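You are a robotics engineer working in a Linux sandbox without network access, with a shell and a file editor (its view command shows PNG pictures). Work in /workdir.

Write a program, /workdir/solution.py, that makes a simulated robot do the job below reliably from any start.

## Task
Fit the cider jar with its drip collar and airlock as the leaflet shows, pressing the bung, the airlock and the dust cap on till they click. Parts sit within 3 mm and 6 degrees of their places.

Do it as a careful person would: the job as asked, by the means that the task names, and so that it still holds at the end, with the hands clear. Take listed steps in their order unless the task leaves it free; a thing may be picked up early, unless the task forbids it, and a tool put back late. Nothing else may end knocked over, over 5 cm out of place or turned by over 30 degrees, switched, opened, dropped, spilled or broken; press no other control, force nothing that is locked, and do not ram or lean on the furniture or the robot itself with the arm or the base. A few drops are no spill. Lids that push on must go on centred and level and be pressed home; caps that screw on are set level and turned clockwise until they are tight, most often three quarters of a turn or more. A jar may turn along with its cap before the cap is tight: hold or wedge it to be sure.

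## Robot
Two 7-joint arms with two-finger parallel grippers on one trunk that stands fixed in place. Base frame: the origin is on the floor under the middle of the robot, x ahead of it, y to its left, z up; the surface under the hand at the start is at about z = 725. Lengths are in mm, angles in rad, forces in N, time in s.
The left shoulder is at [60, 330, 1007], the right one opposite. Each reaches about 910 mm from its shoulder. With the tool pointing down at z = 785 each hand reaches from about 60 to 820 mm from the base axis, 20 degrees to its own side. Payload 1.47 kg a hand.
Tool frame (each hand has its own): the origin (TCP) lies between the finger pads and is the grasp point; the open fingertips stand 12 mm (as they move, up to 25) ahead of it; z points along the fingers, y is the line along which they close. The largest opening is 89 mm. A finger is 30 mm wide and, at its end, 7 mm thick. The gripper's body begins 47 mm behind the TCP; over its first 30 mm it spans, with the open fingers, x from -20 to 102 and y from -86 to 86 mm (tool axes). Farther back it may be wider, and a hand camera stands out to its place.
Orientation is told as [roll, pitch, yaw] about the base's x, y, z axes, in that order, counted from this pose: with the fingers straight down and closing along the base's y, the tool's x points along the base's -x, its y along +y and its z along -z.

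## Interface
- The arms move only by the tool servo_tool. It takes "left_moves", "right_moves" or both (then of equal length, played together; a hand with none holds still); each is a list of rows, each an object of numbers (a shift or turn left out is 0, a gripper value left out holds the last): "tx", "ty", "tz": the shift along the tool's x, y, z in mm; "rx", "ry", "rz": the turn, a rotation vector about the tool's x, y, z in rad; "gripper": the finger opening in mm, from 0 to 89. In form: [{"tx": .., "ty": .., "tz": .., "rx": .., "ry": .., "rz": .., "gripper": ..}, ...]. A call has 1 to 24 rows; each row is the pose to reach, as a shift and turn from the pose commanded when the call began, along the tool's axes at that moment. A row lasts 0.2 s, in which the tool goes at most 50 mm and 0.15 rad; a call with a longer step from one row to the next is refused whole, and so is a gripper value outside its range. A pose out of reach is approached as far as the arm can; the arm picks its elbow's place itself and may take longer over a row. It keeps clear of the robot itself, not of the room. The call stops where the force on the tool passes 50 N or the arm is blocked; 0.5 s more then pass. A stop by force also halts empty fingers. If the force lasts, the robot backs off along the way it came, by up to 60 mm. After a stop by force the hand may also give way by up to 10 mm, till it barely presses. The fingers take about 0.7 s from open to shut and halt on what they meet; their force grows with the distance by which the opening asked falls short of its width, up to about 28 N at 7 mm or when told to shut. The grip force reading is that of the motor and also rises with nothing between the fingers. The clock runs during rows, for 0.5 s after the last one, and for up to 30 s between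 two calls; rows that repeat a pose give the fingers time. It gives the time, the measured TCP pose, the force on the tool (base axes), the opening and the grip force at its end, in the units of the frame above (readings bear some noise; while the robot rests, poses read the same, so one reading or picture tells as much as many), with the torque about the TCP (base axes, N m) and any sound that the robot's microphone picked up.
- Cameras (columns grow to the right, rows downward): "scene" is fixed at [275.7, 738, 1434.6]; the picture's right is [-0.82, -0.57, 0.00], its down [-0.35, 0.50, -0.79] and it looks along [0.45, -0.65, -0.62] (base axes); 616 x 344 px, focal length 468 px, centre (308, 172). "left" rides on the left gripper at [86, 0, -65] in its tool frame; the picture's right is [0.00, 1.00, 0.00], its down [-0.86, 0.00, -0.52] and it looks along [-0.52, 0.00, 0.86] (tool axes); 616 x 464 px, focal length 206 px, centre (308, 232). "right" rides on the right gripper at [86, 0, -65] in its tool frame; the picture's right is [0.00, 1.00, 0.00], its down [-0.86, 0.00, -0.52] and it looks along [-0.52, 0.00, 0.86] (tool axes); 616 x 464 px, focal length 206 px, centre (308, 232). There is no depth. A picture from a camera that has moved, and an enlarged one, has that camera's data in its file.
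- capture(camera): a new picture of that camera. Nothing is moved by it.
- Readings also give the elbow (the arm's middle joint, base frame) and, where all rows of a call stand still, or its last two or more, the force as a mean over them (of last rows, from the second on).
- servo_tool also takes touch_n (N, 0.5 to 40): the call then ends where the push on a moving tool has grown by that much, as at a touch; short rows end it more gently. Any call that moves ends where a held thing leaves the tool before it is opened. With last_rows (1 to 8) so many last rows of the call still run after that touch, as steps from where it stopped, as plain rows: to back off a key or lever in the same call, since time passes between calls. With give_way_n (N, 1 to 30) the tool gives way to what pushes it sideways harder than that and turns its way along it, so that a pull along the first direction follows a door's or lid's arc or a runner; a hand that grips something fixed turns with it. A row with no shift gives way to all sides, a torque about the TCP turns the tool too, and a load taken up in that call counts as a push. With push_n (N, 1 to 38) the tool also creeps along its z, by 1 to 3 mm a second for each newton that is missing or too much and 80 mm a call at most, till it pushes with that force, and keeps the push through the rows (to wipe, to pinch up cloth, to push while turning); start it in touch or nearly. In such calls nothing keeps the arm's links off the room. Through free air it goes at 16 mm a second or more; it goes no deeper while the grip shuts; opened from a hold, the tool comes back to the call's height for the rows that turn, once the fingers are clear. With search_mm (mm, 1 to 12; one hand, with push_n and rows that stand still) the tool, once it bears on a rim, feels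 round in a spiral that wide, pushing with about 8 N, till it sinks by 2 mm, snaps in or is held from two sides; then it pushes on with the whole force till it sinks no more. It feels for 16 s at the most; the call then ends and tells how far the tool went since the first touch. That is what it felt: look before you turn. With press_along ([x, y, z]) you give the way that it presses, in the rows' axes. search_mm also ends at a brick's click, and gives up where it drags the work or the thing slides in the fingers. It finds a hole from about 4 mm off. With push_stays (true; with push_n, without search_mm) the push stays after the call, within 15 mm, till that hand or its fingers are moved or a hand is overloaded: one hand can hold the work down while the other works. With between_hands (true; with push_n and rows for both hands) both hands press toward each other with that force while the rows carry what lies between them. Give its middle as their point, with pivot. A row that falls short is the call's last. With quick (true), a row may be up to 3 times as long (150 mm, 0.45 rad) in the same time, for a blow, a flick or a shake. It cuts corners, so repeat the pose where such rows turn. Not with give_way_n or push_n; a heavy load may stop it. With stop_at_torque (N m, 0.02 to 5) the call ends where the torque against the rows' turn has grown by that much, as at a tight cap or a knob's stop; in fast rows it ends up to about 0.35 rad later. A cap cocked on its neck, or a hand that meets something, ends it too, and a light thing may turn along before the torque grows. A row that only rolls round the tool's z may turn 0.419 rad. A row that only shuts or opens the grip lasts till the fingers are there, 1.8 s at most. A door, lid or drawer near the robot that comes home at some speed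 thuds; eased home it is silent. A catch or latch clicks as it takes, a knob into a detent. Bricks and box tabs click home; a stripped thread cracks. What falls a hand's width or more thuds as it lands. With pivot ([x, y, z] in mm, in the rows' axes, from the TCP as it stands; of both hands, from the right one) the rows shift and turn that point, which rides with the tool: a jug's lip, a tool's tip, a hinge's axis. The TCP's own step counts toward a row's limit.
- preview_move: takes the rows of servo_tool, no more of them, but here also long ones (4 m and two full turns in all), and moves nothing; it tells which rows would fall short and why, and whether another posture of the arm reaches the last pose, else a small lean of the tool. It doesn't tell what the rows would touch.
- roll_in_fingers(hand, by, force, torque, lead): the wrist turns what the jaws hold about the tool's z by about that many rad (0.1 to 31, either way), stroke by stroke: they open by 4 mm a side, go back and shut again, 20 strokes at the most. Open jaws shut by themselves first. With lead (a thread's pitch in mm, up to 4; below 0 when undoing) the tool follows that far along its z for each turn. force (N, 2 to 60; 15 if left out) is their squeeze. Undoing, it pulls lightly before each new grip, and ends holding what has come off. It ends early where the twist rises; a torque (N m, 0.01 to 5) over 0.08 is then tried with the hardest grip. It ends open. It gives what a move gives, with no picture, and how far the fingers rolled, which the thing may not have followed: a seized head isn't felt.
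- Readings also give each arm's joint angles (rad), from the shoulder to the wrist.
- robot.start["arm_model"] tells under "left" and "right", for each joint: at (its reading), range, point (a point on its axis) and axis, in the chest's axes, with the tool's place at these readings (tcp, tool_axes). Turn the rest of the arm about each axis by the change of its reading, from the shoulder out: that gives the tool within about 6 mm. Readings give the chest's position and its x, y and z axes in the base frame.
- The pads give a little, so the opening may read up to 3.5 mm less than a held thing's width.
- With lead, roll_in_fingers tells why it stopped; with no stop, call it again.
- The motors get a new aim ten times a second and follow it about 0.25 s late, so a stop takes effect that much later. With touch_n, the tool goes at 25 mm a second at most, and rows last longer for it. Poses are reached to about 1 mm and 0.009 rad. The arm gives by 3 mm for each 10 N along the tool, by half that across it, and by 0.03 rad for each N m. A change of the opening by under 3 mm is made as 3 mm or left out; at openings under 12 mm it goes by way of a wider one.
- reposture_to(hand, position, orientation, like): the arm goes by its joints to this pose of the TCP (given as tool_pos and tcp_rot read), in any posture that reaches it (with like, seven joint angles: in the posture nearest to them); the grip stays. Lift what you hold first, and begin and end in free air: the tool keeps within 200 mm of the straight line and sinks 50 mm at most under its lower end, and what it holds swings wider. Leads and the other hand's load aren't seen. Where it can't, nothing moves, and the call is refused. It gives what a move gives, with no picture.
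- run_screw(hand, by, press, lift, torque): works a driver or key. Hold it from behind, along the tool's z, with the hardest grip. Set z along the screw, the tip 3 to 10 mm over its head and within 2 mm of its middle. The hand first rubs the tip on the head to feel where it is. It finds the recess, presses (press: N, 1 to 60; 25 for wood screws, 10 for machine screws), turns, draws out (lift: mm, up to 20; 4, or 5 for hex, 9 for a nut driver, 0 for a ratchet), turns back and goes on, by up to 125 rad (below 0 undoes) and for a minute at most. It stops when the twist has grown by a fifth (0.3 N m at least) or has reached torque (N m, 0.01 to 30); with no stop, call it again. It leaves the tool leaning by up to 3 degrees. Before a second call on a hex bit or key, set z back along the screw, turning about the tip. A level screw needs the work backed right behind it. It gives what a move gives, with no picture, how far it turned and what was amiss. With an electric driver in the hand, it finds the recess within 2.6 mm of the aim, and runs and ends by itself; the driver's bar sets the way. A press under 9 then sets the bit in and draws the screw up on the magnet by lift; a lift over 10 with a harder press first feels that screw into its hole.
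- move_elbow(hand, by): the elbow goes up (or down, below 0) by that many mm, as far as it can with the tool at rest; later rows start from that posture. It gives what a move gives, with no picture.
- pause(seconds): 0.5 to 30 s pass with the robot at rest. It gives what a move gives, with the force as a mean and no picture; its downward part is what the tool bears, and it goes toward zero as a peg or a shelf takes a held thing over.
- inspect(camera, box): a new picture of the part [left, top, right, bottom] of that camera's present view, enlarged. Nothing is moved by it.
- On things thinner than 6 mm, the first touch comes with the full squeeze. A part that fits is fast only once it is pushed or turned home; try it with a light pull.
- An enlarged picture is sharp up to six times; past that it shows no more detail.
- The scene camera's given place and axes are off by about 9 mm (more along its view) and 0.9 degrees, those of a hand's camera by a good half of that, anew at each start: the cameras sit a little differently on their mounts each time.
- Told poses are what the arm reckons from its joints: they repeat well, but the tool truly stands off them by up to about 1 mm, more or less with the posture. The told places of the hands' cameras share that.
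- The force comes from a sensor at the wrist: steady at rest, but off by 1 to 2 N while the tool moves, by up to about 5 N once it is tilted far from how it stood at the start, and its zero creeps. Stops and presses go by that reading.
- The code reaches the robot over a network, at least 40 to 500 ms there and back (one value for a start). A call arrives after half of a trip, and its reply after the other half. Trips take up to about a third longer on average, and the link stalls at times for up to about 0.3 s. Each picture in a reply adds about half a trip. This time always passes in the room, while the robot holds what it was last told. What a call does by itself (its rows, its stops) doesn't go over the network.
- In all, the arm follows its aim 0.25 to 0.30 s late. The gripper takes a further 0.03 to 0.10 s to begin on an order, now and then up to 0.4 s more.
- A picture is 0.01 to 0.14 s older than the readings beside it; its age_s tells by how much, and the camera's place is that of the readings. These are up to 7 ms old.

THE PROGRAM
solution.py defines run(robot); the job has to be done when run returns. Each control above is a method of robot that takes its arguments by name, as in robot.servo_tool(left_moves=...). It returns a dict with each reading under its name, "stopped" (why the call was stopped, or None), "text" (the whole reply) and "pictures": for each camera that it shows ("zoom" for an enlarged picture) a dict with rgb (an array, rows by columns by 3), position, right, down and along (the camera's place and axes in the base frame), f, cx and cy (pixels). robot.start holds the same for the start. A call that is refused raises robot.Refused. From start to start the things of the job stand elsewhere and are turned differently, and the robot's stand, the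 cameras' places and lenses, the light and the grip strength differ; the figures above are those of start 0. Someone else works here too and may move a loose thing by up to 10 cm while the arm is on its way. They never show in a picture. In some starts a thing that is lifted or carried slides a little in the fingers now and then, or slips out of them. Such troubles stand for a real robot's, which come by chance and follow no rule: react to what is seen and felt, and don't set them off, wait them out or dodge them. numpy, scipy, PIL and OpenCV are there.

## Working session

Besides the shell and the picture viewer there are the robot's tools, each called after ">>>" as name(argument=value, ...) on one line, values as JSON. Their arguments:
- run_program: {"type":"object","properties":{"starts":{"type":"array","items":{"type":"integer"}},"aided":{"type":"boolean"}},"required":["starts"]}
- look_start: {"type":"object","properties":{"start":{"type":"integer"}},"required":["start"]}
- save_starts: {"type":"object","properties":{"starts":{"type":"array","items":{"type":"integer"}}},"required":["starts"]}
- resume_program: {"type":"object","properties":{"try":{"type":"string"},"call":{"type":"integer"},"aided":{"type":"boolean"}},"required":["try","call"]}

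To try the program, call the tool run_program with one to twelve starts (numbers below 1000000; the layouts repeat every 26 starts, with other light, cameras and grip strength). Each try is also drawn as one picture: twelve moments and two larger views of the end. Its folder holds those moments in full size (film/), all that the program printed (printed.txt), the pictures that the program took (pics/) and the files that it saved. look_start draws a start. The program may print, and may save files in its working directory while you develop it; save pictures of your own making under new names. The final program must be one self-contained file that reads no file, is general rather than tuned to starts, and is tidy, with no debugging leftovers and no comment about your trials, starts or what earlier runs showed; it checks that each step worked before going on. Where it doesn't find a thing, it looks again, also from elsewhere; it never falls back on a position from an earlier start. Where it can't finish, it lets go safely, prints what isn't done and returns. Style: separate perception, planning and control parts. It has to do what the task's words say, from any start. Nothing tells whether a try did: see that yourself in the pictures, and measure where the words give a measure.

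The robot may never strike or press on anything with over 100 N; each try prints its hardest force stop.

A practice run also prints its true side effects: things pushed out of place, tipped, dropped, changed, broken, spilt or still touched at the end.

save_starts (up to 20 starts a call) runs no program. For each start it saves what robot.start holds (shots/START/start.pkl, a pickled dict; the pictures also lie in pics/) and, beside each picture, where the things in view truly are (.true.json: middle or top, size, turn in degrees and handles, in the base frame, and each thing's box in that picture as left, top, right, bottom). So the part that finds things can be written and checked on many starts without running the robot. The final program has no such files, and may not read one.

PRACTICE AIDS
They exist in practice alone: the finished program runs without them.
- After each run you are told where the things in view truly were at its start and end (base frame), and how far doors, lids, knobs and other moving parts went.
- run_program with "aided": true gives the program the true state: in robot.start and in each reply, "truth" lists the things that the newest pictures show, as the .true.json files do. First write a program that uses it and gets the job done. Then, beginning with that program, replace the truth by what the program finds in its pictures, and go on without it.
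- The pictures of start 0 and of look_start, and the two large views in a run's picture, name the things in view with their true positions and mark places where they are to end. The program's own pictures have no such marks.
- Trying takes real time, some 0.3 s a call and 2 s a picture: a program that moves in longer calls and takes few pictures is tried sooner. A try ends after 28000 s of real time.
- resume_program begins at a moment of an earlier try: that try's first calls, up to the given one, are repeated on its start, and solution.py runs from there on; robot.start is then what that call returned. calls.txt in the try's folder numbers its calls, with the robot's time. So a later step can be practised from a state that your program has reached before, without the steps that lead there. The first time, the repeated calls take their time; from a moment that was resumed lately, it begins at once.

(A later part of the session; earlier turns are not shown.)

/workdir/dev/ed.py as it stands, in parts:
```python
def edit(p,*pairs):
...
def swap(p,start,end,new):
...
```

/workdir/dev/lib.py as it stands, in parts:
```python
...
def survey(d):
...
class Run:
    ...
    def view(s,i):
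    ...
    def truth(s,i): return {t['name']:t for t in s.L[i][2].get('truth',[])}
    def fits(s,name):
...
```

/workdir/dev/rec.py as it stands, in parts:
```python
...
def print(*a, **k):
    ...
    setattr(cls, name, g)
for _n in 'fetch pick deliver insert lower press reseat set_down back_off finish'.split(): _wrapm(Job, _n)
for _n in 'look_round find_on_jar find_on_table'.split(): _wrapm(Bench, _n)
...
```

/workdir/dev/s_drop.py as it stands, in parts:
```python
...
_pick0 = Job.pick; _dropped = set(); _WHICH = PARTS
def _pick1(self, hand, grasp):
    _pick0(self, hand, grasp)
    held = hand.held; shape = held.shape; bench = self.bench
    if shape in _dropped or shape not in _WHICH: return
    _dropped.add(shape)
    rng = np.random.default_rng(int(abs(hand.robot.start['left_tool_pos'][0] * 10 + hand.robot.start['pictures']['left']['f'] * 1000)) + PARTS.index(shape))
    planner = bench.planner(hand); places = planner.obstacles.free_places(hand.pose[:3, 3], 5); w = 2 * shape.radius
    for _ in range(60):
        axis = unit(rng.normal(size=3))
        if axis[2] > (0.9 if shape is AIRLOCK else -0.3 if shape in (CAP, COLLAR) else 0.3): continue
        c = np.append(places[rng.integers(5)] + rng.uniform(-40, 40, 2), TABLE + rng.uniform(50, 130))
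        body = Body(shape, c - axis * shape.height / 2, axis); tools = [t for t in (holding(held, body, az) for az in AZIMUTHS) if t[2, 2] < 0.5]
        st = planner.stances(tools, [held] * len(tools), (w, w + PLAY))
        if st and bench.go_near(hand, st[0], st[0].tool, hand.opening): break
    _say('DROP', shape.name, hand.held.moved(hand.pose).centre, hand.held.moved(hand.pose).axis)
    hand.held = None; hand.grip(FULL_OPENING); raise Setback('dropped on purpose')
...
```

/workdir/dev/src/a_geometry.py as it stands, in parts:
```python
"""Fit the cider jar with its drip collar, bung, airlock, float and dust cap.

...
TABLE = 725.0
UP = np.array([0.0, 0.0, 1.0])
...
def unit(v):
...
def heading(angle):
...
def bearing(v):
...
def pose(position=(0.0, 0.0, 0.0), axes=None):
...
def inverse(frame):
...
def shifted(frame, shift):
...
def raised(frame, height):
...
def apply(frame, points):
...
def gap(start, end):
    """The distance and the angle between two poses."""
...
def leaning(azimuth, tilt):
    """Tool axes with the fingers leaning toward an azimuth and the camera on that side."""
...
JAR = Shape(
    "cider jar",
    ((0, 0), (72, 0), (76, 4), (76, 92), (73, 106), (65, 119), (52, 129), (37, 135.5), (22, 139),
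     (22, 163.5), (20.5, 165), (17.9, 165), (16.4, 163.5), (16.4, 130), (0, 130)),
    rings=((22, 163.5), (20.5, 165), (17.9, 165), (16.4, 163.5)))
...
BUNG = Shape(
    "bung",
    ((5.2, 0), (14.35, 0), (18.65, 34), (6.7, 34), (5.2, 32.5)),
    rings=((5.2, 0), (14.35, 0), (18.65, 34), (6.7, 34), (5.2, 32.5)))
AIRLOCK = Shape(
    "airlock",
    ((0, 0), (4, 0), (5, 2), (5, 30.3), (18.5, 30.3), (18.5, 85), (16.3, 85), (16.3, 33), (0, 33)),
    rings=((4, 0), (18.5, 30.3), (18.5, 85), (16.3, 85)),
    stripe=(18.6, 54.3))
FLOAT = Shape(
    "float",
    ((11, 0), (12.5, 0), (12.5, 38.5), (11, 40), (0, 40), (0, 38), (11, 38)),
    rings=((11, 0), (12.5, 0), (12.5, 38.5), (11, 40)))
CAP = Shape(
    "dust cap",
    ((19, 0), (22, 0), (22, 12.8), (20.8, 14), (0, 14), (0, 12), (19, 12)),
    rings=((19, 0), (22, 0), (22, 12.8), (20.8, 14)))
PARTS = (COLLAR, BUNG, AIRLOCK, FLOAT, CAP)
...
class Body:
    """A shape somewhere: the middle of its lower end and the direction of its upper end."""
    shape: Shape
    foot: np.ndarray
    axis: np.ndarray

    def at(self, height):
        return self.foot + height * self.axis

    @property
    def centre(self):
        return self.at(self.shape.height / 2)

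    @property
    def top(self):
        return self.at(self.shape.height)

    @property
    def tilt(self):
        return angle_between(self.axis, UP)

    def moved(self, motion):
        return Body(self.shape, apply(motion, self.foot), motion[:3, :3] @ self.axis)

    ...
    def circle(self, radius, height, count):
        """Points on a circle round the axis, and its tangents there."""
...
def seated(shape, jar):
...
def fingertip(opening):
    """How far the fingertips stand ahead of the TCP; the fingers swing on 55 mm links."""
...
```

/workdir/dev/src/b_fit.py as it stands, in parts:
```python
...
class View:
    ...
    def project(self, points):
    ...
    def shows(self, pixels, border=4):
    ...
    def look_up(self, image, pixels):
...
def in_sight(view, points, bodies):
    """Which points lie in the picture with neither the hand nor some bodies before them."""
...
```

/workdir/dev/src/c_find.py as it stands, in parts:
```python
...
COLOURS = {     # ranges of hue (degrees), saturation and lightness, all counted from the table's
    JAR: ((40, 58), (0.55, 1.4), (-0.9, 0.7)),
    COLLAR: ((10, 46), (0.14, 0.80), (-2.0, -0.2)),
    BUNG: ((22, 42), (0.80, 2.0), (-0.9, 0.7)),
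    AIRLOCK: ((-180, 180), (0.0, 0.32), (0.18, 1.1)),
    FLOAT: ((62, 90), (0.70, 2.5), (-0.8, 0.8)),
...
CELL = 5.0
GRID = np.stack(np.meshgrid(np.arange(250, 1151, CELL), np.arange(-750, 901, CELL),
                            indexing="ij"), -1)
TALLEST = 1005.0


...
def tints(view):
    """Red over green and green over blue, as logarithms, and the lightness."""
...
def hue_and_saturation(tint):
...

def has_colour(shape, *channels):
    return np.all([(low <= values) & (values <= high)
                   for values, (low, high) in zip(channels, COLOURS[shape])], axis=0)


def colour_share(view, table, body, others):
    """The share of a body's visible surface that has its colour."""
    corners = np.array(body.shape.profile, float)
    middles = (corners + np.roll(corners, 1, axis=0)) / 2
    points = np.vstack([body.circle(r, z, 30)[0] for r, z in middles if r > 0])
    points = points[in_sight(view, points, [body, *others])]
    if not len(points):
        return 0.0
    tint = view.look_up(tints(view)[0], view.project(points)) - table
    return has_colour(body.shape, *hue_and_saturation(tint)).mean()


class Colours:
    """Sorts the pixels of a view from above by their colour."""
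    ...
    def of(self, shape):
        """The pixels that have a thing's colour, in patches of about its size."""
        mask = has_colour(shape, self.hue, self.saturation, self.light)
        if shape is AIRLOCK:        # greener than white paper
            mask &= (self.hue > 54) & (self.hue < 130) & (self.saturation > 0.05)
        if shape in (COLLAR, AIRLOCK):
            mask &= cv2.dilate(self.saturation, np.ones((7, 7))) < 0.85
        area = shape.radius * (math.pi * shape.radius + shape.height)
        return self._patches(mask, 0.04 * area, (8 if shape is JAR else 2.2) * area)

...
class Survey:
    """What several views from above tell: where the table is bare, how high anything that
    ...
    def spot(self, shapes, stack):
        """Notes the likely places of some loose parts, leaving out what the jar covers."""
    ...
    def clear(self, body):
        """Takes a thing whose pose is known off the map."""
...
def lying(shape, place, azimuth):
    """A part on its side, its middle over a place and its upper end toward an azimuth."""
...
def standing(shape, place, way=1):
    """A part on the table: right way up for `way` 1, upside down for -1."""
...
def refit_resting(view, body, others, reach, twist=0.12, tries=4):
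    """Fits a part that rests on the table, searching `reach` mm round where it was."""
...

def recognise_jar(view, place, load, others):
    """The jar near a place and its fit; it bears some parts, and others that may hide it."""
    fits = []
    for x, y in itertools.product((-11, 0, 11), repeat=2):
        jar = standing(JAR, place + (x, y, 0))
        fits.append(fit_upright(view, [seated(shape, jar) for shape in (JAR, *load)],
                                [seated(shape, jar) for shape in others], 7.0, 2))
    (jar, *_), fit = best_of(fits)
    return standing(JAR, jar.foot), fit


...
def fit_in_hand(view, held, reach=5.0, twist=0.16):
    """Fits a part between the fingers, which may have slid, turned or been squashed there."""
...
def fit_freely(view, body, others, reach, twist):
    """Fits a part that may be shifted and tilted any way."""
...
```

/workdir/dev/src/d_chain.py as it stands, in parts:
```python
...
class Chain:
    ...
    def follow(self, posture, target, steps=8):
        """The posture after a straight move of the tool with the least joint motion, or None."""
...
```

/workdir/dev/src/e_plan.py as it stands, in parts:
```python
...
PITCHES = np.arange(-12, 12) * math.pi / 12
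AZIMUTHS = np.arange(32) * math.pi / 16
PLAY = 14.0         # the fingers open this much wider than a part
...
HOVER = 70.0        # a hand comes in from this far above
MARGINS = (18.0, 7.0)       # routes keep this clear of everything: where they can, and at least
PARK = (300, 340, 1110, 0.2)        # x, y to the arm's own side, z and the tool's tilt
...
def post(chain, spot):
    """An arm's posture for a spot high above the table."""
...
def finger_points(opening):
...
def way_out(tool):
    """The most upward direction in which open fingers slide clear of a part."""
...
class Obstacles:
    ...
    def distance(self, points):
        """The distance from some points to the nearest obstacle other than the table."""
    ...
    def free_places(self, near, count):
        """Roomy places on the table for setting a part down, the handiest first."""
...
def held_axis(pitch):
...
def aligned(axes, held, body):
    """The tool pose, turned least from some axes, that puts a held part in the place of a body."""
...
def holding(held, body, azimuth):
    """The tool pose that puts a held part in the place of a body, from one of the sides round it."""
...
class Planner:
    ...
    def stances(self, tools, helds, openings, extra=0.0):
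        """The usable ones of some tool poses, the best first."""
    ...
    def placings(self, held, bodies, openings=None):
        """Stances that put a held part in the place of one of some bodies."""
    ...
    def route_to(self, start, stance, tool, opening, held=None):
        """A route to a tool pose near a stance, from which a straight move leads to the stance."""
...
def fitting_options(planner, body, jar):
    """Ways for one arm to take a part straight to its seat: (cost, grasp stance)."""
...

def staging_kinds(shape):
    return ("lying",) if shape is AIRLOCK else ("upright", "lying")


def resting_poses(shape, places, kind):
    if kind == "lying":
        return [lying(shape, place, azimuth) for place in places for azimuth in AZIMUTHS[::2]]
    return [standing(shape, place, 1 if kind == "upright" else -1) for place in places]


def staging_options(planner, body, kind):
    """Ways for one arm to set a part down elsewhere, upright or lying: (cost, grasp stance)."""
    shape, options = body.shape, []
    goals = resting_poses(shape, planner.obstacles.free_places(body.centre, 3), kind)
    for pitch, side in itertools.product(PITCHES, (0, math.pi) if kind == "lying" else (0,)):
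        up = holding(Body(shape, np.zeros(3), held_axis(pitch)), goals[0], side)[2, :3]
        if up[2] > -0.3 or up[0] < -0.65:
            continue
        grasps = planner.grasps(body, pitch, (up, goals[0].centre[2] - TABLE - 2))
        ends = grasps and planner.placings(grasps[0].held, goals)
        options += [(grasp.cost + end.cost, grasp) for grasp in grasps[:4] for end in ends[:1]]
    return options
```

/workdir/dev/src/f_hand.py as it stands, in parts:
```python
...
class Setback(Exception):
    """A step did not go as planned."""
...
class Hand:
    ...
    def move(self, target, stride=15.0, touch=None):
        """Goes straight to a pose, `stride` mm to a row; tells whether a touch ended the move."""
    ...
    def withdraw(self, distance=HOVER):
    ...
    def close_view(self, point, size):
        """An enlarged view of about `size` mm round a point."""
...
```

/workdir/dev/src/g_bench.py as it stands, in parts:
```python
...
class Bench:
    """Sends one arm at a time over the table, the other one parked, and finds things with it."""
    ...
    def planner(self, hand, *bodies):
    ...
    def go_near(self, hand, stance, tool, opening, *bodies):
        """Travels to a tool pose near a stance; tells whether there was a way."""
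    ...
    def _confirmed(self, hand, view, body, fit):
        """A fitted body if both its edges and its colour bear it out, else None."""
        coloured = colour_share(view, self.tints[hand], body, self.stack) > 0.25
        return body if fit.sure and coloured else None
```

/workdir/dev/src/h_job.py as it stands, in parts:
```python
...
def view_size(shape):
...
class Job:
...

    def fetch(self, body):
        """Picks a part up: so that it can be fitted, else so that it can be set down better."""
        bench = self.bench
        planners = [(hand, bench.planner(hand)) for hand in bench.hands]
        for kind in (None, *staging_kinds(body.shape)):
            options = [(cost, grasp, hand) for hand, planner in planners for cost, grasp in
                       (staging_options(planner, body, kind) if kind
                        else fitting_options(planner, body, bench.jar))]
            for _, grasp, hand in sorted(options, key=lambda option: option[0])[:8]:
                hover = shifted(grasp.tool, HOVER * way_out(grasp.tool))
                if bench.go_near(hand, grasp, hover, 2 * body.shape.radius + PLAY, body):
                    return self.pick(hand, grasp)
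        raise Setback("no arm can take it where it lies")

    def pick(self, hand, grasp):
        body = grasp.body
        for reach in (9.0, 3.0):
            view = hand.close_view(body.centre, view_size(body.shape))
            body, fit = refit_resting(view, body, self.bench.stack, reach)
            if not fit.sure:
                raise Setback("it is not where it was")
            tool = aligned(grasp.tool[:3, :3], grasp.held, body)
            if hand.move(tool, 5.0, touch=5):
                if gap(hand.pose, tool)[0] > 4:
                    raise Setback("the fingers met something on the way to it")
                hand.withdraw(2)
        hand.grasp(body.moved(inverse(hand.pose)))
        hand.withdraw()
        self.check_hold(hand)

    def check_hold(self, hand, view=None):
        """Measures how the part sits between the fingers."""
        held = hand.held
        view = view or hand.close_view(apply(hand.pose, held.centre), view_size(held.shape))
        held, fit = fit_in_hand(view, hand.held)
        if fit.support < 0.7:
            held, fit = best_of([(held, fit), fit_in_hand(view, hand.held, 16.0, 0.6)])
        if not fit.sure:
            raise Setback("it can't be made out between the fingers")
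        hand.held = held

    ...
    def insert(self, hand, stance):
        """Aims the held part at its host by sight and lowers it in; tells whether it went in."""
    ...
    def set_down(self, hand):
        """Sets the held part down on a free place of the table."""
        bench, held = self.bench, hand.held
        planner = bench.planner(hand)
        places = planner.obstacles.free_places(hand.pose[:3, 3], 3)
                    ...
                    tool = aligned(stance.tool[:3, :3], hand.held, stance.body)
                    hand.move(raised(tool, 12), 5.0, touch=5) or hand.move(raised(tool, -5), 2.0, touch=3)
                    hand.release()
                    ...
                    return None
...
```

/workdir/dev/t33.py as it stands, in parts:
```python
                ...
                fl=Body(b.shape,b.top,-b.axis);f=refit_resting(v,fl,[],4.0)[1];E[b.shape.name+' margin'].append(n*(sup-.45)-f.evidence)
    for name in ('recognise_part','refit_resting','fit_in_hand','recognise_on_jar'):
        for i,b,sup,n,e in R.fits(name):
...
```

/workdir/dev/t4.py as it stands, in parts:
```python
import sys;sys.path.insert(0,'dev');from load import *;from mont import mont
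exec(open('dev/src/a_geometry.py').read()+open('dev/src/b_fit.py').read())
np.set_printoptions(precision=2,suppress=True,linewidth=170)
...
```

```bash
cd /workdir && cat > dev/t34.py <<'EOF'
exec(open('/workdir/dev/lib.py').read())
for R in sum((runs(p) for p in sys.argv[1:]),[]):
    for i,b,sup,n,e in R.fits('recognise_part'):
        if n*(sup-.45)>15 and e is not None and np.linalg.norm(e)<12:
            v=R.view(i);c=colour_share(v,R.tint[v.side],b,[])
            if c<0.7:
                corners = np.array(b.shape.profile, float);middles = (corners + np.roll(corners, 1, axis=0)) / 2
                p = np.vstack([b.circle(r, z, 30)[0] for r, z in middles if r > 0]);p=p[in_sight(v,p,[b])]
                h,s=hue_and_saturation(v.look_up(tints(v)[0],v.project(p))-R.tint[v.side])
                print(R.d[14:],i,b.shape.name,'%.2f'%c,np.percentile(h,(10,50,90)),np.percentile(s,(10,50,90)),np.median(v.look_up(v.rgb,v.project(p)),axis=0))
            if b.shape is CAP:
                fl=Body(b.shape,b.top,-b.axis);f=refit_resting(v,fl,[],4.0)[1]
                if n*(sup-.45)-f.evidence<30: print('cap margin',R.d[14:],i,b.tilt,n*(sup-.45),f.evidence)
EOF
OMP_NUM_THREADS=1 python3 dev/t34.py '037*' '039*' '040*';  OMP_NUM_THREADS=1 python3 dev/t32.py 040*53:371 040*53:377 040*57:494 037*66:176 039*55:176 040*53:454 040*65:486 040*65:541
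```

```text
037_start66 160 float 0.53 [68.26 74.83 77.06] [0.67 0.8  1.31] [254. 234. 105.]
037_start66 190 dust cap 0.68 [ 2.11  9.3  13.01] [0.62 0.77 1.28] [202.  68.  70.]
037_start74 74 bung 0.57 [27.11 34.83 38.66] [0.76 0.88 1.02] [253.  140.5 100.5]
039_start52 203 float 0.52 [64.43 66.18 74.77] [0.56 0.86 1.25] [231. 203.  89.]
039_start54 164 float 0.55 [67.55 68.94 75.44] [0.6  0.82 1.21] [253. 248. 122.]
cap margin 039_start54 191 2.0000333891527342e-06 58.410000000000004 28.570798212999474
039_start58 159 float 0.35 [57.63 62.36 71.15] [0.51 0.53 0.87] [235. 255. 191.]
039_start63 249 float 0.55 [68.42 70.32 75.9 ] [0.63 0.85 1.25] [251. 231.  99.]
039_start66 241 dust cap 0.66 [ 0.47  8.97 12.87] [0.61 0.76 1.31] [185.  63.  66.]
039_start67 242 float 0.47 [64.14 65.34 75.92] [0.54 0.69 0.99] [254. 254. 126.]
040_start53 315 float 0.48 [65.61 72.22 79.51] [0.61 0.66 1.07] [255. 254. 132.]
040_start53 364 float 0.60 [64.98 74.83 79.83] [0.51 0.75 1.43] [232. 198. 100.]
040_start57 309 float 0.47 [67.65 77.17 79.3 ] [0.64 0.69 1.02] [255.  249.5 120. ]
040_start62 163 bung 0.70 [21.84 27.28 34.82] [0.7  0.88 1.03] [136.  70.  58.]
040_start62 343 float 0.57 [67.84 70.42 76.37] [0.51 0.79 1.18] [252. 232. 102.]
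040_start62 374 dust cap 0.45 [ 0.37  9.39 12.76] [0.57 0.69 1.22] [221.  88.  88.]
cap margin 040_start65 541 1.5707963267948966 60.60999999999999 58.373515051719714
040_start65 665 dust cap 0.68 [1.84 5.41 9.02] [0.51 0.92 1.35] [167.5  73.   77. ]
040_start74 320 float 0.38 [69.2  71.99 76.83] [0.52 0.62 0.95] [253. 251. 150.]
```

View /workdir/dev/a.png

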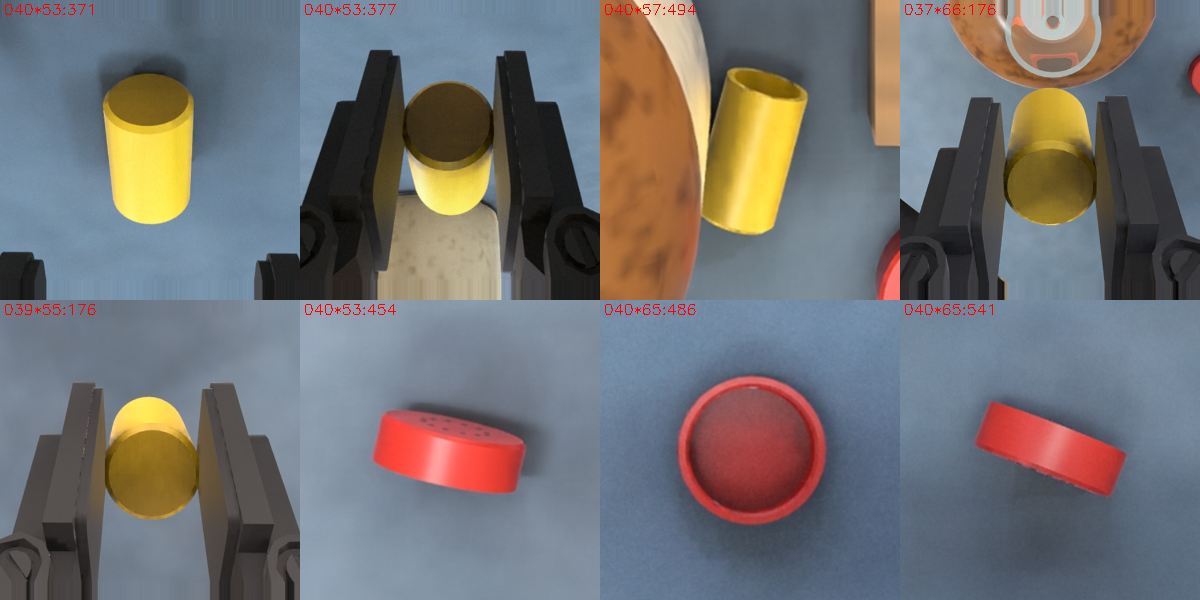

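```bash
cd /workdir && python3 - <<'EOF'
import sys; sys.path.insert(0,'/workdir/dev'); from ed import *
edit('a_geometry.py',('rings=((11, 0), (12.5, 0), (12.5, 38.5), (11, 40)))','rings=((11, 38), (11, 0), (12.5, 0), (12.5, 38.5), (11, 40)))'),
('rings=((19, 0), (22, 0), (22, 12.8), (20.8, 14)))','rings=((19, 12), (19, 0), (22, 0), (22, 12.8), (20.8, 14)))'),
('''    def moved(self, motion):
        return Body(''','''    @property
    def flipped(self):
        return Body(self.shape, self.top, -self.axis)

    def moved(self, motion):
        return Body('''))
EOF
cat > dev/t35.py <<'EOF'
exec(open('/workdir/dev/lib.py').read())
from collections import defaultdict
E=defaultdict(list)
for R in sum((runs(p) for p in sys.argv[1:]),[]):
    for name in ('recognise_part','refit_resting','fit_in_hand','recognise_on_jar'):
        for i,b,sup,n,e in R.fits(name):
            if b.shape in (FLOAT,CAP) and n*(sup-.45)>15 and e is not None and np.linalg.norm(e)<8:
                v=R.view(i);t=R.truth(i)[b.shape.name]
                if t['tilt']<30 and b.tilt>2: b=b.flipped
                if name=='fit_in_hand': f=[fit_in_hand(v,x.moved(inverse(v.tool)))[1] for x in (b,b.flipped)]
                elif name=='recognise_on_jar':
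                    jar=standing(JAR,np.array(R.truth(i)['cider jar']['centre']));st=[seated(s,jar) for s in (JAR,*PARTS[:PARTS.index(b.shape)])]
                    f=[fit_freely(v,x,st,4.0,0.1)[1] for x in (b,b.flipped)]
                else: f=[refit_resting(v,x,[],3.0)[1] for x in (b,b.flipped)]
                m=f[0].evidence-f[1].evidence;E[b.shape.name,name].append(m)
                if m<8: print(R.d[14:],i,b.shape.name,name,'tilt',t['tilt'],'cos %.2f'%(unit(v.eye-b.centre)@b.axis),['%.2f %d'%(x.support,x.count) for x in f],'%.0f'%m)
for k,v in E.items(): print(k,len(v),np.percentile(v,(0,5,25,50,100)))
EOF
OMP_NUM_THREADS=1 python3 dev/t35.py '039*' '040*'
```

```text
039_start67 242 float recognise_part tilt 0 cos 0.99 ['0.92 150', '0.83 169'] 7
039_start68 177 float recognise_part tilt 0 cos 0.92 ['0.83 152', '0.77 161'] 6
039_start71 182 float fit_in_hand tilt 2 cos 1.00 ['0.93 73', '0.73 158'] -8
039_start71 185 float fit_in_hand tilt 2 cos 1.00 ['0.91 73', '0.73 158'] -11
039_start71 187 float fit_in_hand tilt 1 cos 1.00 ['0.91 73', '0.71 159'] -8
039_start75 189 float recognise_on_jar tilt 0 cos 0.99 ['0.90 111', '0.86 110'] 5
040_start53 315 float recognise_part tilt 0 cos 0.98 ['0.92 150', '0.83 169'] 6
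040_start64 363 float fit_in_hand tilt 0 cos 1.00 ['0.90 73', '0.76 158'] -15
040_start64 430 float recognise_on_jar tilt 0 cos 0.92 ['0.78 82', '0.69 91'] 5
040_start65 316 float recognise_part tilt 0 cos 0.99 ['0.92 150', '0.82 169'] 8
040_start65 541 dust cap recognise_part tilt 89 cos -0.02 ['0.73 209', '0.86 149'] -2
040_start65 550 dust cap refit_resting tilt 89 cos 0.89 ['0.62 174', '0.71 202'] -23
040_start65 554 dust cap fit_in_hand tilt 90 cos 0.89 ['0.61 163', '0.69 192'] -20
040_start65 554 dust cap fit_in_hand tilt 90 cos 0.89 ['0.62 163', '0.69 192'] -19
040_start65 558 dust cap fit_in_hand tilt 179 cos 0.89 ['0.62 165', '0.75 191'] -29
040_start65 558 dust cap fit_in_hand tilt 179 cos 0.89 ['0.62 165', '0.76 191'] -30
040_start65 561 dust cap fit_in_hand tilt 180 cos 0.88 ['0.65 165', '0.78 191'] -28
040_start65 563 dust cap fit_in_hand tilt 180 cos 0.89 ['0.65 164', '0.77 191'] -29
040_start65 563 dust cap fit_in_hand tilt 180 cos 0.89 ['0.65 165', '0.76 191'] -27
040_start65 574 dust cap fit_in_hand tilt 180 cos 0.89 ['0.63 165', '0.74 191'] -26
040_start65 574 dust cap fit_in_hand tilt 180 cos 0.89 ['0.63 165', '0.75 191'] -27
040_start65 577 dust cap fit_in_hand tilt 180 cos 0.88 ['0.65 164', '0.78 191'] -29
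040_start65 577 dust cap fit_in_hand tilt 180 cos 0.89 ['0.66 165', '0.78 191'] -28
040_start65 579 dust cap fit_in_hand tilt 180 cos 0.89 ['0.65 164', '0.77 191'] -29
040_start65 579 dust cap fit_in_hand tilt 180 cos 0.89 ['0.65 164', '0.78 191'] -29
040_start65 590 dust cap fit_in_hand tilt 179 cos 0.89 ['0.64 165', '0.75 191'] -27
040_start65 590 dust cap fit_in_hand tilt 179 cos 0.89 ['0.65 165', '0.75 191'] -26
040_start65 593 dust cap fit_in_hand tilt 180 cos 0.88 ['0.66 164', '0.76 191'] -25
040_start65 595 dust cap fit_in_hand tilt 179 cos 0.89 ['0.65 164', '0.76 191'] -26
040_start65 595 dust cap fit_in_hand tilt 179 cos 0.89 ['0.66 164', '0.76 191'] -25
040_start65 606 dust cap fit_in_hand tilt 180 cos 0.89 ['0.63 164', '0.75 191'] -27
040_start65 606 dust cap fit_in_hand tilt 180 cos 0.89 ['0.63 165', '0.74 191'] -26
040_start65 609 dust cap fit_in_hand tilt 179 cos 0.88 ['0.67 164', '0.77 191'] -26
040_start65 609 dust cap fit_in_hand tilt 179 cos 0.88 ['0.66 165', '0.77 191'] -26
040_start65 611 dust cap fit_in_hand tilt 180 cos 0.89 ['0.66 164', '0.76 191'] -25
040_start65 611 dust cap fit_in_hand tilt 180 cos 0.88 ['0.66 165', '0.76 191'] -24
040_start65 625 dust cap fit_in_hand tilt 90 cos 0.88 ['0.62 164', '0.67 193'] -15
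040_start65 625 dust cap fit_in_hand tilt 90 cos 0.88 ['0.62 164', '0.68 193'] -16
('float', 'recognise_part') 32 [ 5.64  6.9   9.72 13.75 36.85]
('dust cap', 'recognise_part') 24 [-1.7  43.9  54.19 59.32 92.35]
('float', 'refit_resting') 50 [11.53 18.08 22.98 25.52 41.51]
('dust cap', 'refit_resting') 48 [-23.26  42.42  56.06  60.6   79.54]
('float', 'fit_in_hand') 77 [-15.38  14.22  26.91  28.56  33.68]
('dust cap', 'fit_in_hand') 102 [-30.05 -28.72   0.04  59.86  91.32]
('float', 'recognise_on_jar') 17 [ 4.96  5.35  9.69 14.29 21.95]
('dust cap', 'recognise_on_jar') 34 [23.26 26.02 36.74 42.23 83.78]
```

```bash
cd /workdir && cat > dev/t36.py <<'EOF'
exec(open('/workdir/dev/lib.py').read())
R=Run(glob.glob('/workdir/runs/'+sys.argv[1])[0]);a=int(sys.argv[2]);ids=[i for i in sorted(R.V) if i>=a and R.L[i][0]=='capture'][:8];ims=[]
for i in [ids[k] for k in (0,3,4,7)]:
    v=R.view(i);im=v.rgb[:,:,::-1].copy()
    for x in (100,150,200,250):
        for y in range(-700,800,50):
            u=v.project(np.array([x,y,725.]))
            if v.shows(u): cv2.circle(im,tuple(u.round().astype(int)),2,(0,0,255) if x%100 else (0,255,0),-1)
    ims.append(im)
cv2.imwrite('/workdir/dev/a.png',np.vstack([np.hstack(ims[:2]),np.hstack(ims[2:])]))
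S=Survey([Colours(R.view(i),R.tint[R.view(i).side]) for i in ids]);print(S.low,S.high)
EOF
OMP_NUM_THREADS=1 python3 dev/t36.py '040*74' 345; grep -n -E "DROP|look_round" runs/040_start74/trace.txt; grep -n "GRID" dev/src/*.py | cut -c1-170
```

```text
[ 250. -550.] [1075.  765.]
7: 19 look_round t=23 real 44
18: 58 DROP drip collar [633.58 340.23 802.02] [0. 0. 1.]
22: 60 look_round t=81 real 169
56:126 DROP bung [603.27 247.98 812.53] [ 0.01 -0.    1.  ]
60:128 look_round t=180 real 369
132:242 DROP airlock [661.46 163.7  854.2 ] [0.88 0.11 0.46]
137:244 look_round t=338 real 602
181:333 DROP float [498.48 -74.51 832.54] [-0.15 -0.92 -0.36]
185:335 look_round t=469 real 800
206:397 look_round t=564 real 931
226:457 look_round t=666 real 1058
246:515 look_round t=761 real 1192
257:562 look_round t=834 real 1291
277:623 look_round t=932 real 1425
294:672 look_round t=1006 real 1532
dev/src/c_find.py:14:GRID = np.stack(np.meshgrid(np.arange(250, 1151, CELL), np.arange(-750, 901, CELL),
dev/src/c_find.py:25:    index = np.clip((points[..., :2] - GRID[0, 0]) / CELL + 0.5, 0, np.subtract(image.shape[:2], 1))
dev/src/c_find.py:42:    pixels = view.project(on_level(GRID[40:100, 90:210].reshape(-1, 2), TABLE))
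dev/src/c_find.py:115:        bare = np.any([colours.mapped(colours.table, on_level(GRID, TABLE))
dev/src/c_find.py:118:        self.low, self.high = GRID[wide].min(0), GRID[wide].max(0)
dev/src/c_find.py:119:        self.bare = bare & self._over_table(GRID)
dev/src/c_find.py:123:            self.heights[unknown] = np.where(self._seen_through(GRID[unknown], height), height, TALLEST)
dev/src/c_find.py:135:        distance = np.linalg.norm(GRID - place[:2], axis=-1)
dev/src/c_find.py:143:        near = body.distance(on_level(GRID, min(body.centre[2], TABLE + 40))) < 12
dev/src/c_find.py:147:        alone = not (patch & (np.linalg.norm(GRID - body.centre[:2], axis=-1) > reach)).any()
dev/src/c_find.py:173:        points, votes = on_level(GRID, TABLE + height), 0.0
dev/src/c_find.py:186:        votes *= np.where(self.heights < TABLE + height + 130, 1.0, 0.3) * self._over_table(GRID)
dev/src/c_find.py:192:            place = GRID[np.unravel_index(scores.argmax(), scores.shape)]
dev/src/c_find.py:194:            scores[np.linalg.norm(GRID - place, axis=-1) < shape.radius + shape.height / 2 + 15] = 0
dev/src/e_plan.py:61:        heights = np.where(GRID[..., 0] < survey.low[0] + 30, TABLE, survey.heights)
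dev/src/e_plan.py:81:        places = GRID[40:100:3, ::3].reshape(-1, 2)
```

View /workdir/dev/a.png

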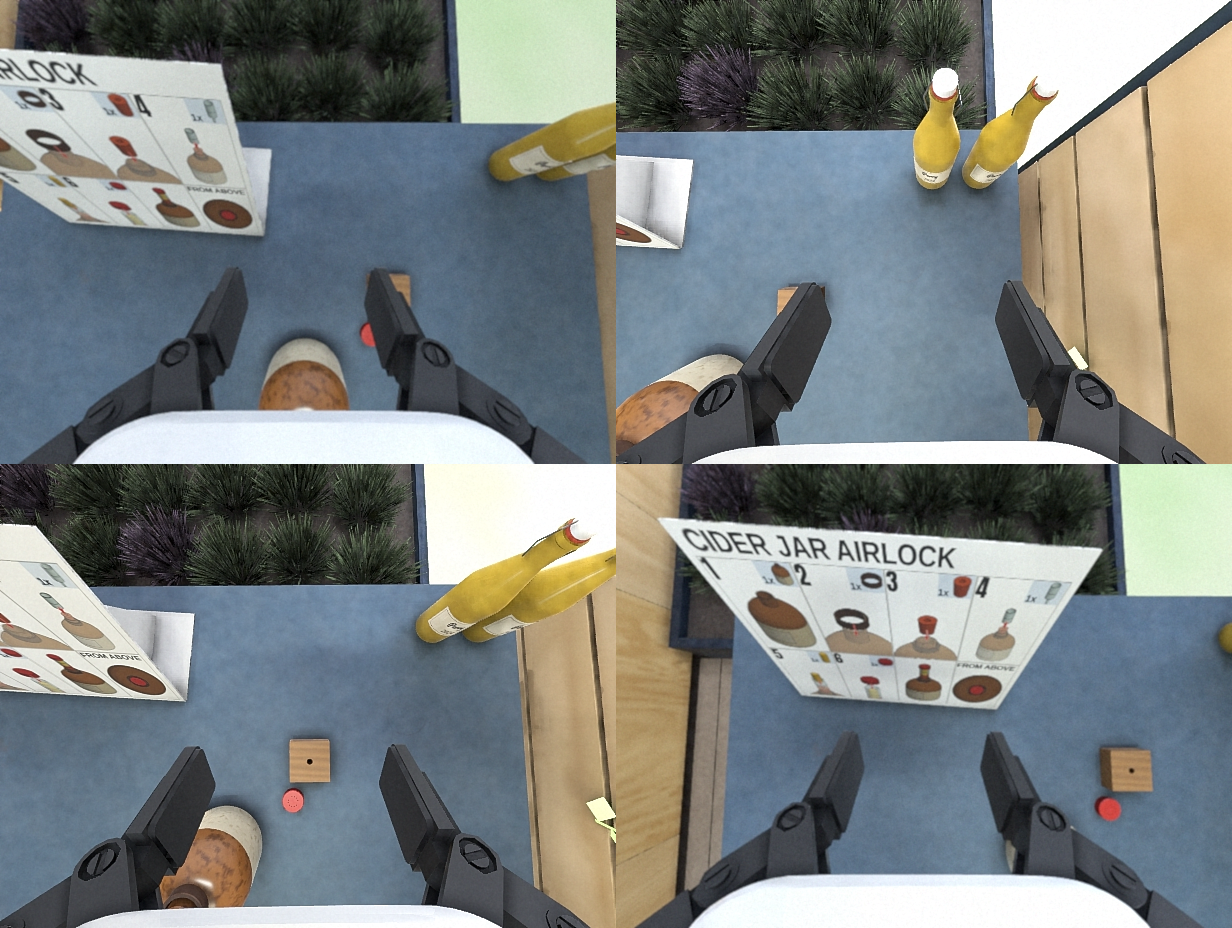

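```bash
cd /workdir && OMP_NUM_THREADS=1 python3 dev/t36.py '040*74' 335
```

```text
[ 250. -550.] [1075.  765.]
```

View /workdir/dev/a.png

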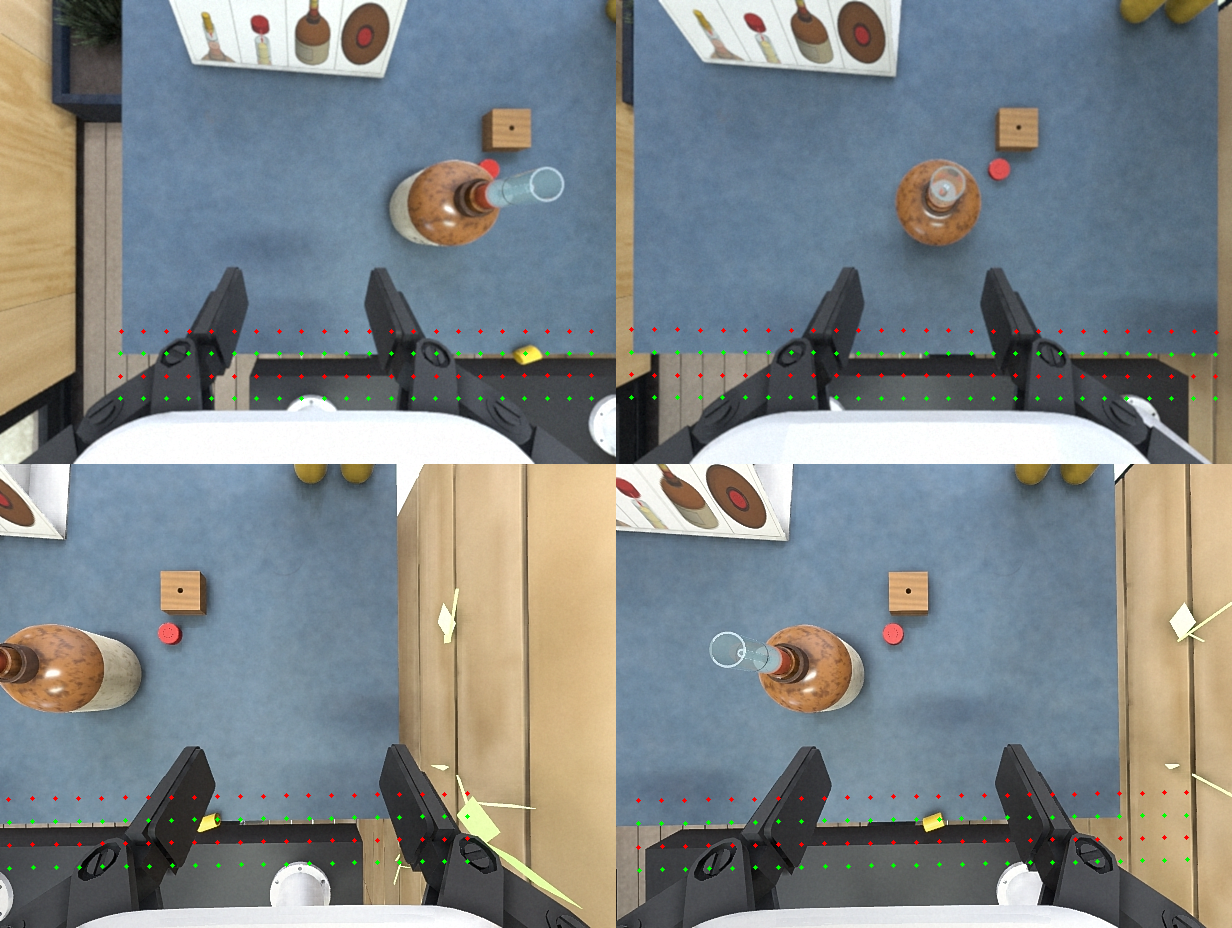

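```bash
cd /workdir && cat > /tmp/e2.py <<'EOF'
import sys; sys.path.insert(0,'/workdir/dev'); from ed import *
edit('c_find.py',('np.arange(250, 1151, CELL)','np.arange(200, 1151, CELL)'),
('''TALLEST = 1005.0
''','''MIDDLE = GRID[50:110]       # the band of the table that is neither near nor far
TALLEST = 1005.0
'''),('GRID[40:100, 90:210]','MIDDLE[:, 90:210]'),
('''def has_colour(shape, *channels):
    return np.all([(low <= values) & (values <= high)
                   for values, (low, high) in zip(channels, COLOURS[shape])], axis=0)
''','''def has_colour(shape, channels, slack=(0.0, 0.0, 0.0)):
    return np.all([(low - more <= values) & (values <= high + more)
                   for values, (low, high), more in zip(channels, COLOURS[shape], slack)], axis=0)
'''),
('''    """The share of a body's visible surface that has its colour."""''','''    """The share of a body's visible surface that has its colour, if paled by glare."""'''),
('''    return has_colour(body.shape, *hue_and_saturation(tint)).mean()''','''    slack = 4.0, 0.35 * COLOURS[body.shape][1][0]
    return has_colour(body.shape, hue_and_saturation(tint), slack).mean()'''),
('has_colour(shape, self.hue, self.saturation, self.light)','has_colour(shape, (self.hue, self.saturation, self.light))'),
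('''def recognise_jar(''','''def seems_flipped(view, body, fit, others):
    """Whether a part whose outline is alike both ways round fits better the other way."""
    return (body.shape in (FLOAT, CAP)
            and refit_resting(view, body.flipped, others, 3.0)[1].support > fit.support + 0.03)


def recognise_jar('''))
edit('g_bench.py',('''        coloured = colour_share(view, self.tints[hand], body, self.stack) > 0.25
        return body if fit.sure and coloured else None''','''        sharp = fit.sure and (fit.support > 0.62 or body.shape in (JAR, AIRLOCK))
        return body if sharp and colour_share(view, self.tints[hand], body, self.stack) > 0.35 else None'''))
edit('e_plan.py',('survey.low[0] + 30, TABLE','survey.low[0] + 80, TABLE'),('GRID[40:100:3, ::3]','MIDDLE[::3, ::3]'),
('''MARGINS = ''','''SHOVE = 90.0        # a part that is hemmed in is pushed this far
MARGINS = '''))
swap('e_plan.py','def staging_kinds(shape):',None,'''def staging_kinds(shape):
    """The ways of setting a part down, the best first; a tipped one falls the last bit."""
    return ("lying", "tipped") if shape is AIRLOCK else ("upright", "lying", "tipped")


def resting_poses(shape, places, kind):
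    if kind == "upright":
        return [standing(shape, place) for place in places]
    lift = pose(12 * UP * (kind == "tipped"))
    return [lying(shape, place, azimuth).moved(lift) for place in places for azimuth in AZIMUTHS[::2]]


def staging_options(planner, body, kind):
    """Ways for one arm to set a part down elsewhere: (cost, grasp stance)."""
    shape, options = body.shape, []
    goals = resting_poses(shape, planner.obstacles.free_places(body.centre, 3), kind)
    for pitch, side in itertools.product(PITCHES, (0,) if kind == "upright" else (0, math.pi)):
        up = holding(Body(shape, np.zeros(3), held_axis(pitch)), goals[0], side)[2, :3]
        if up[2] > -0.3 or up[0] < -0.65:
            continue
        grasps = planner.grasps(body, pitch, (up, goals[0].centre[2] - TABLE - 2))
        ends = grasps and planner.placings(grasps[0].held, goals)
        options += [(grasp.cost + end.cost, grasp) for grasp in grasps[:4] for end in ends[:1]]
    return options


def shoving_options(planner, body):
    """Ways for shut fingers to push a part on the table into the open, lengthwise if it lies:
    (cost, stance, shift)."""
    shape, options = body.shape, []
    stands = abs(body.axis[2]) > 0.7
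    back = 22 + (shape.radius if stands else shape.height / 2)
    for azimuth in AZIMUTHS[::2] if stands else bearing(body.axis) + np.array([0, math.pi]):
        way = heading(azimuth)
        room = planner.obstacles.distance(body.centre + np.linspace(0, SHOVE + back - 22, 10)[:, None] * way)
        if room.min() < min(room[0], shape.radius) - 3:
            continue
        tools = []
        for side, tilt, x in itertools.product((1, -1), (-0.5, -0.25, 0.0, 0.5, 0.9), (-8, 0, 8)):
            axes = leaning(azimuth + side * math.pi / 2, tilt)
            tool = pose(body.centre - back * way - axes @ (x, 0, fingertip(0) - 6), axes)
            tools.append(raised(tool, TABLE + 3 - apply(tool, finger_points(0))[:, 2].min()))
        for stance in planner.stances(tools, [None] * len(tools), (0.0,))[:12]:
            passed = [shifted(stance.tool, share * SHOVE * way) for share in (0.25, 0.5, 0.75, 1)]
            ends = planner.stances(passed, [None] * len(passed), (0.0,))
            if len(ends) == len(passed) and planner.chain.follow(stance.posture, passed[-1]) is not None:
                options.append((stance.cost + ends[-1].cost - min(room[-1], 80) / 20, stance, SHOVE * way))
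    return options


''')
swap('h_job.py','    def fetch(self, body):','    def check_hold(','''    def fetch(self, body):
        """Picks a part up so that it can be fitted, else so that it can be set down better; gives
        it back if it turns out to lie the other way round."""
        bench = self.bench
        planners = [(hand, bench.planner(hand)) for hand in bench.hands]
        for kind in (None, *staging_kinds(body.shape)):
            options = [(cost, grasp, hand) for hand, planner in planners for cost, grasp in
                       (staging_options(planner, body, kind) if kind
                        else fitting_options(planner, body, bench.jar))]
            for _, grasp, hand in sorted(options, key=lambda option: option[0])[:8]:
                hover = shifted(grasp.tool, HOVER * way_out(grasp.tool))
                if bench.go_near(hand, grasp, hover, 2 * body.shape.radius + PLAY, body):
                    return self.pick(hand, grasp)
        return self.shove(body)

    def shove(self, body):
        """Pushes a part that no arm can take along the table into the open."""
        bench = self.bench
        options = [(*option, hand) for hand in bench.hands if body.centre[2] < TABLE + 50
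                   for option in shoving_options(bench.planner(hand), body)]
        for _, stance, shift, hand in sorted(options, key=lambda option: option[0])[:8]:
            if bench.go_near(hand, stance, raised(stance.tool, HOVER), 0.0, body):
                if not hand.move(stance.tool, 5.0, touch=4):
                    hand.move(shifted(stance.tool, shift), 5.0, touch=4)
                    hand.move(shifted(hand.pose, -8 * unit(shift)))
                hand.withdraw()
                self.surveyed = False
                return None
        raise Setback("no arm can take it where it lies")

    def pick(self, hand, grasp):
        body, stack = grasp.body, self.bench.stack
        for reach in (9.0, 3.0):
            view = hand.close_view(body.centre, view_size(body.shape))
            body, fit = refit_resting(view, body, stack, reach)
            if not fit.sure:
                raise Setback("it is not where it was")
            if reach > 3 and seems_flipped(view, body, fit, stack):
                return body.flipped
            tool = aligned(grasp.tool[:3, :3], grasp.held, body)
            if hand.move(tool, 5.0, touch=5):
                if gap(hand.pose, tool)[0] > 4:
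                    raise Setback("the fingers met something on the way to it")
                hand.withdraw(2)
        hand.grasp(body.moved(inverse(hand.pose)))
        hand.withdraw()
        self.check_hold(hand)
        return None

''')
edit('h_job.py',('raised(tool, -5), 2.0','raised(tool, -17), 2.0'))
p='/workdir/dev/rec.py';s=open(p).read();s=s.replace("'fetch pick","'shove fetch pick");open(p,'w').write(s)
p='/workdir/dev/s_drop.py';s=open(p).read();s=s.replace("    _pick0(self, hand, grasp)\n","    r = _pick0(self, hand, grasp)\n    if r: return r\n");open(p,'w').write(s)
EOF
python3 /tmp/e2.py && dev/build.sh dev/rec.py
cat > dev/t37.py <<'EOF'
exec(open('/workdir/dev/lib.py').read())
import time
def bench_of(pat,a,nfit):
    R=Run(glob.glob('/workdir/runs/'+pat)[0]);ids=[i for i in sorted(R.V) if i>=a and R.L[i][0]=='capture'][:8]
    class Rb: start=R.L[0][2]
    b=Bench(Rb);b.survey=Survey([Colours(R.view(i),R.tint[R.view(i).side]) for i in ids]);b.fitted=list(PARTS[:nfit])
    b.jar=standing(JAR,np.array(R.truth(ids[0])['cider jar']['centre']));b.survey.clear(b.jar);b.survey.spot(PARTS[nfit:],b.stack);return R,b
def way(b,body):
    pl=[(h,b.planner(h)) for h in b.hands]
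    for kind in (None,*staging_kinds(body.shape),'shove'):
        if kind=='shove': op=[(c,g,h) for h,p in pl for c,g,_ in shoving_options(p,body)]
        else: op=[(c,g,h) for h,p in pl for c,g in (staging_options(p,body,kind) if kind else fitting_options(p,body,b.jar))]
        for c,g,h in sorted(op,key=lambda o:o[0])[:8]:
            if b.planner(h,body).route_to(post(h.chain,PARK),g,shifted(g.tool,HOVER*way_out(g.tool)),0 if kind=='shove' else 2*body.shape.radius+PLAY) is not None: return kind or 'fit',h.side[0],round(c,1),round(math.acos(-g.tool[2,2]),2)
    return 'none',
if __name__=='__main__':
  for pat,sh,nf in (('040*57',FLOAT,3),('040*59',BUNG,1),('040*61',BUNG,1),('040*72',BUNG,1),('040*74',FLOAT,3)):
    R=Run(glob.glob('/workdir/runs/'+pat)[0]);a=[int(l.split()[0]) for l in R.tr if 'DROP' in l][-1];R,b=bench_of(pat,a,nf)
    i=max(R.V);t=R.truth(i)[sh.name];c=np.array(t['centre']);body=standing(sh,c,-1) if t['tilt']>170 else lying(sh,c,math.radians(t['yaw']-90))
    b.survey.clear(body);t0=time.time();print(pat,b.survey.low,b.survey.places[sh][:2],c,way(b,body),'%.1fs'%(time.time()-t0))
EOF
OMP_NUM_THREADS=1 python3 dev/t37.py; OMP_NUM_THREADS=1 python3 dev/t33.py '039*' '040*' | grep support
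```

```text
built
040*57 [ 200. -460.] [array([ 945., -255.,  737.]), array([635.,  90., 737.])] [643.  86. 737.] ('none',) 1.6s
040*59 [ 250. -550.] [array([490.,  40., 737.]), array([975., 500., 737.])] [493.  35. 742.] ('tipped', 'l', np.float64(0.4), 1.05) 1.3s
040*61 [ 250. -550.] [array([785., 170., 737.]), array([1100.,  285.,  737.])] [788. 174. 742.] ('tipped', 'l', np.float64(0.4), 1.05) 1.5s
040*72 [ 200. -545.] [array([575., -80., 737.]), array([ 585., -130.,  737.])] [576. -84. 742.] ('tipped', 'l', np.float64(0.4), 1.05) 1.7s
040*74 [ 200. -550.] [array([ 200., -135.,  737.]), array([ 940., -450.,  737.])] [ 206. -136.  737.] ('fit', 'r', np.float64(1.1), 0.26) 0.5s
('airlock', np.True_) 28 support [0.58 0.59 0.86] colour [0.99 1.   1.  ] 
('bung', np.True_) 50 support [0.76 0.77 0.97] colour [0.86 0.9  1.  ] 
('drip collar', np.False_) 2 support [0.55 0.56 0.56] colour [0.99 1.   1.  ] [[0.55 0.56]
('drip collar', np.True_) 39 support [0.73 0.74 0.93] colour [0.97 0.99 1.  ] 
('dust cap', np.True_) 24 support [0.74 0.78 0.93] colour [0.93 0.93 1.  ] 
('float', np.False_) 11 support [0.55 0.55 0.69] colour [0.13 0.19 0.55] 
('float', np.True_) 32 support [0.8  0.8  0.95] colour [0.61 0.93 1.  ] 
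```

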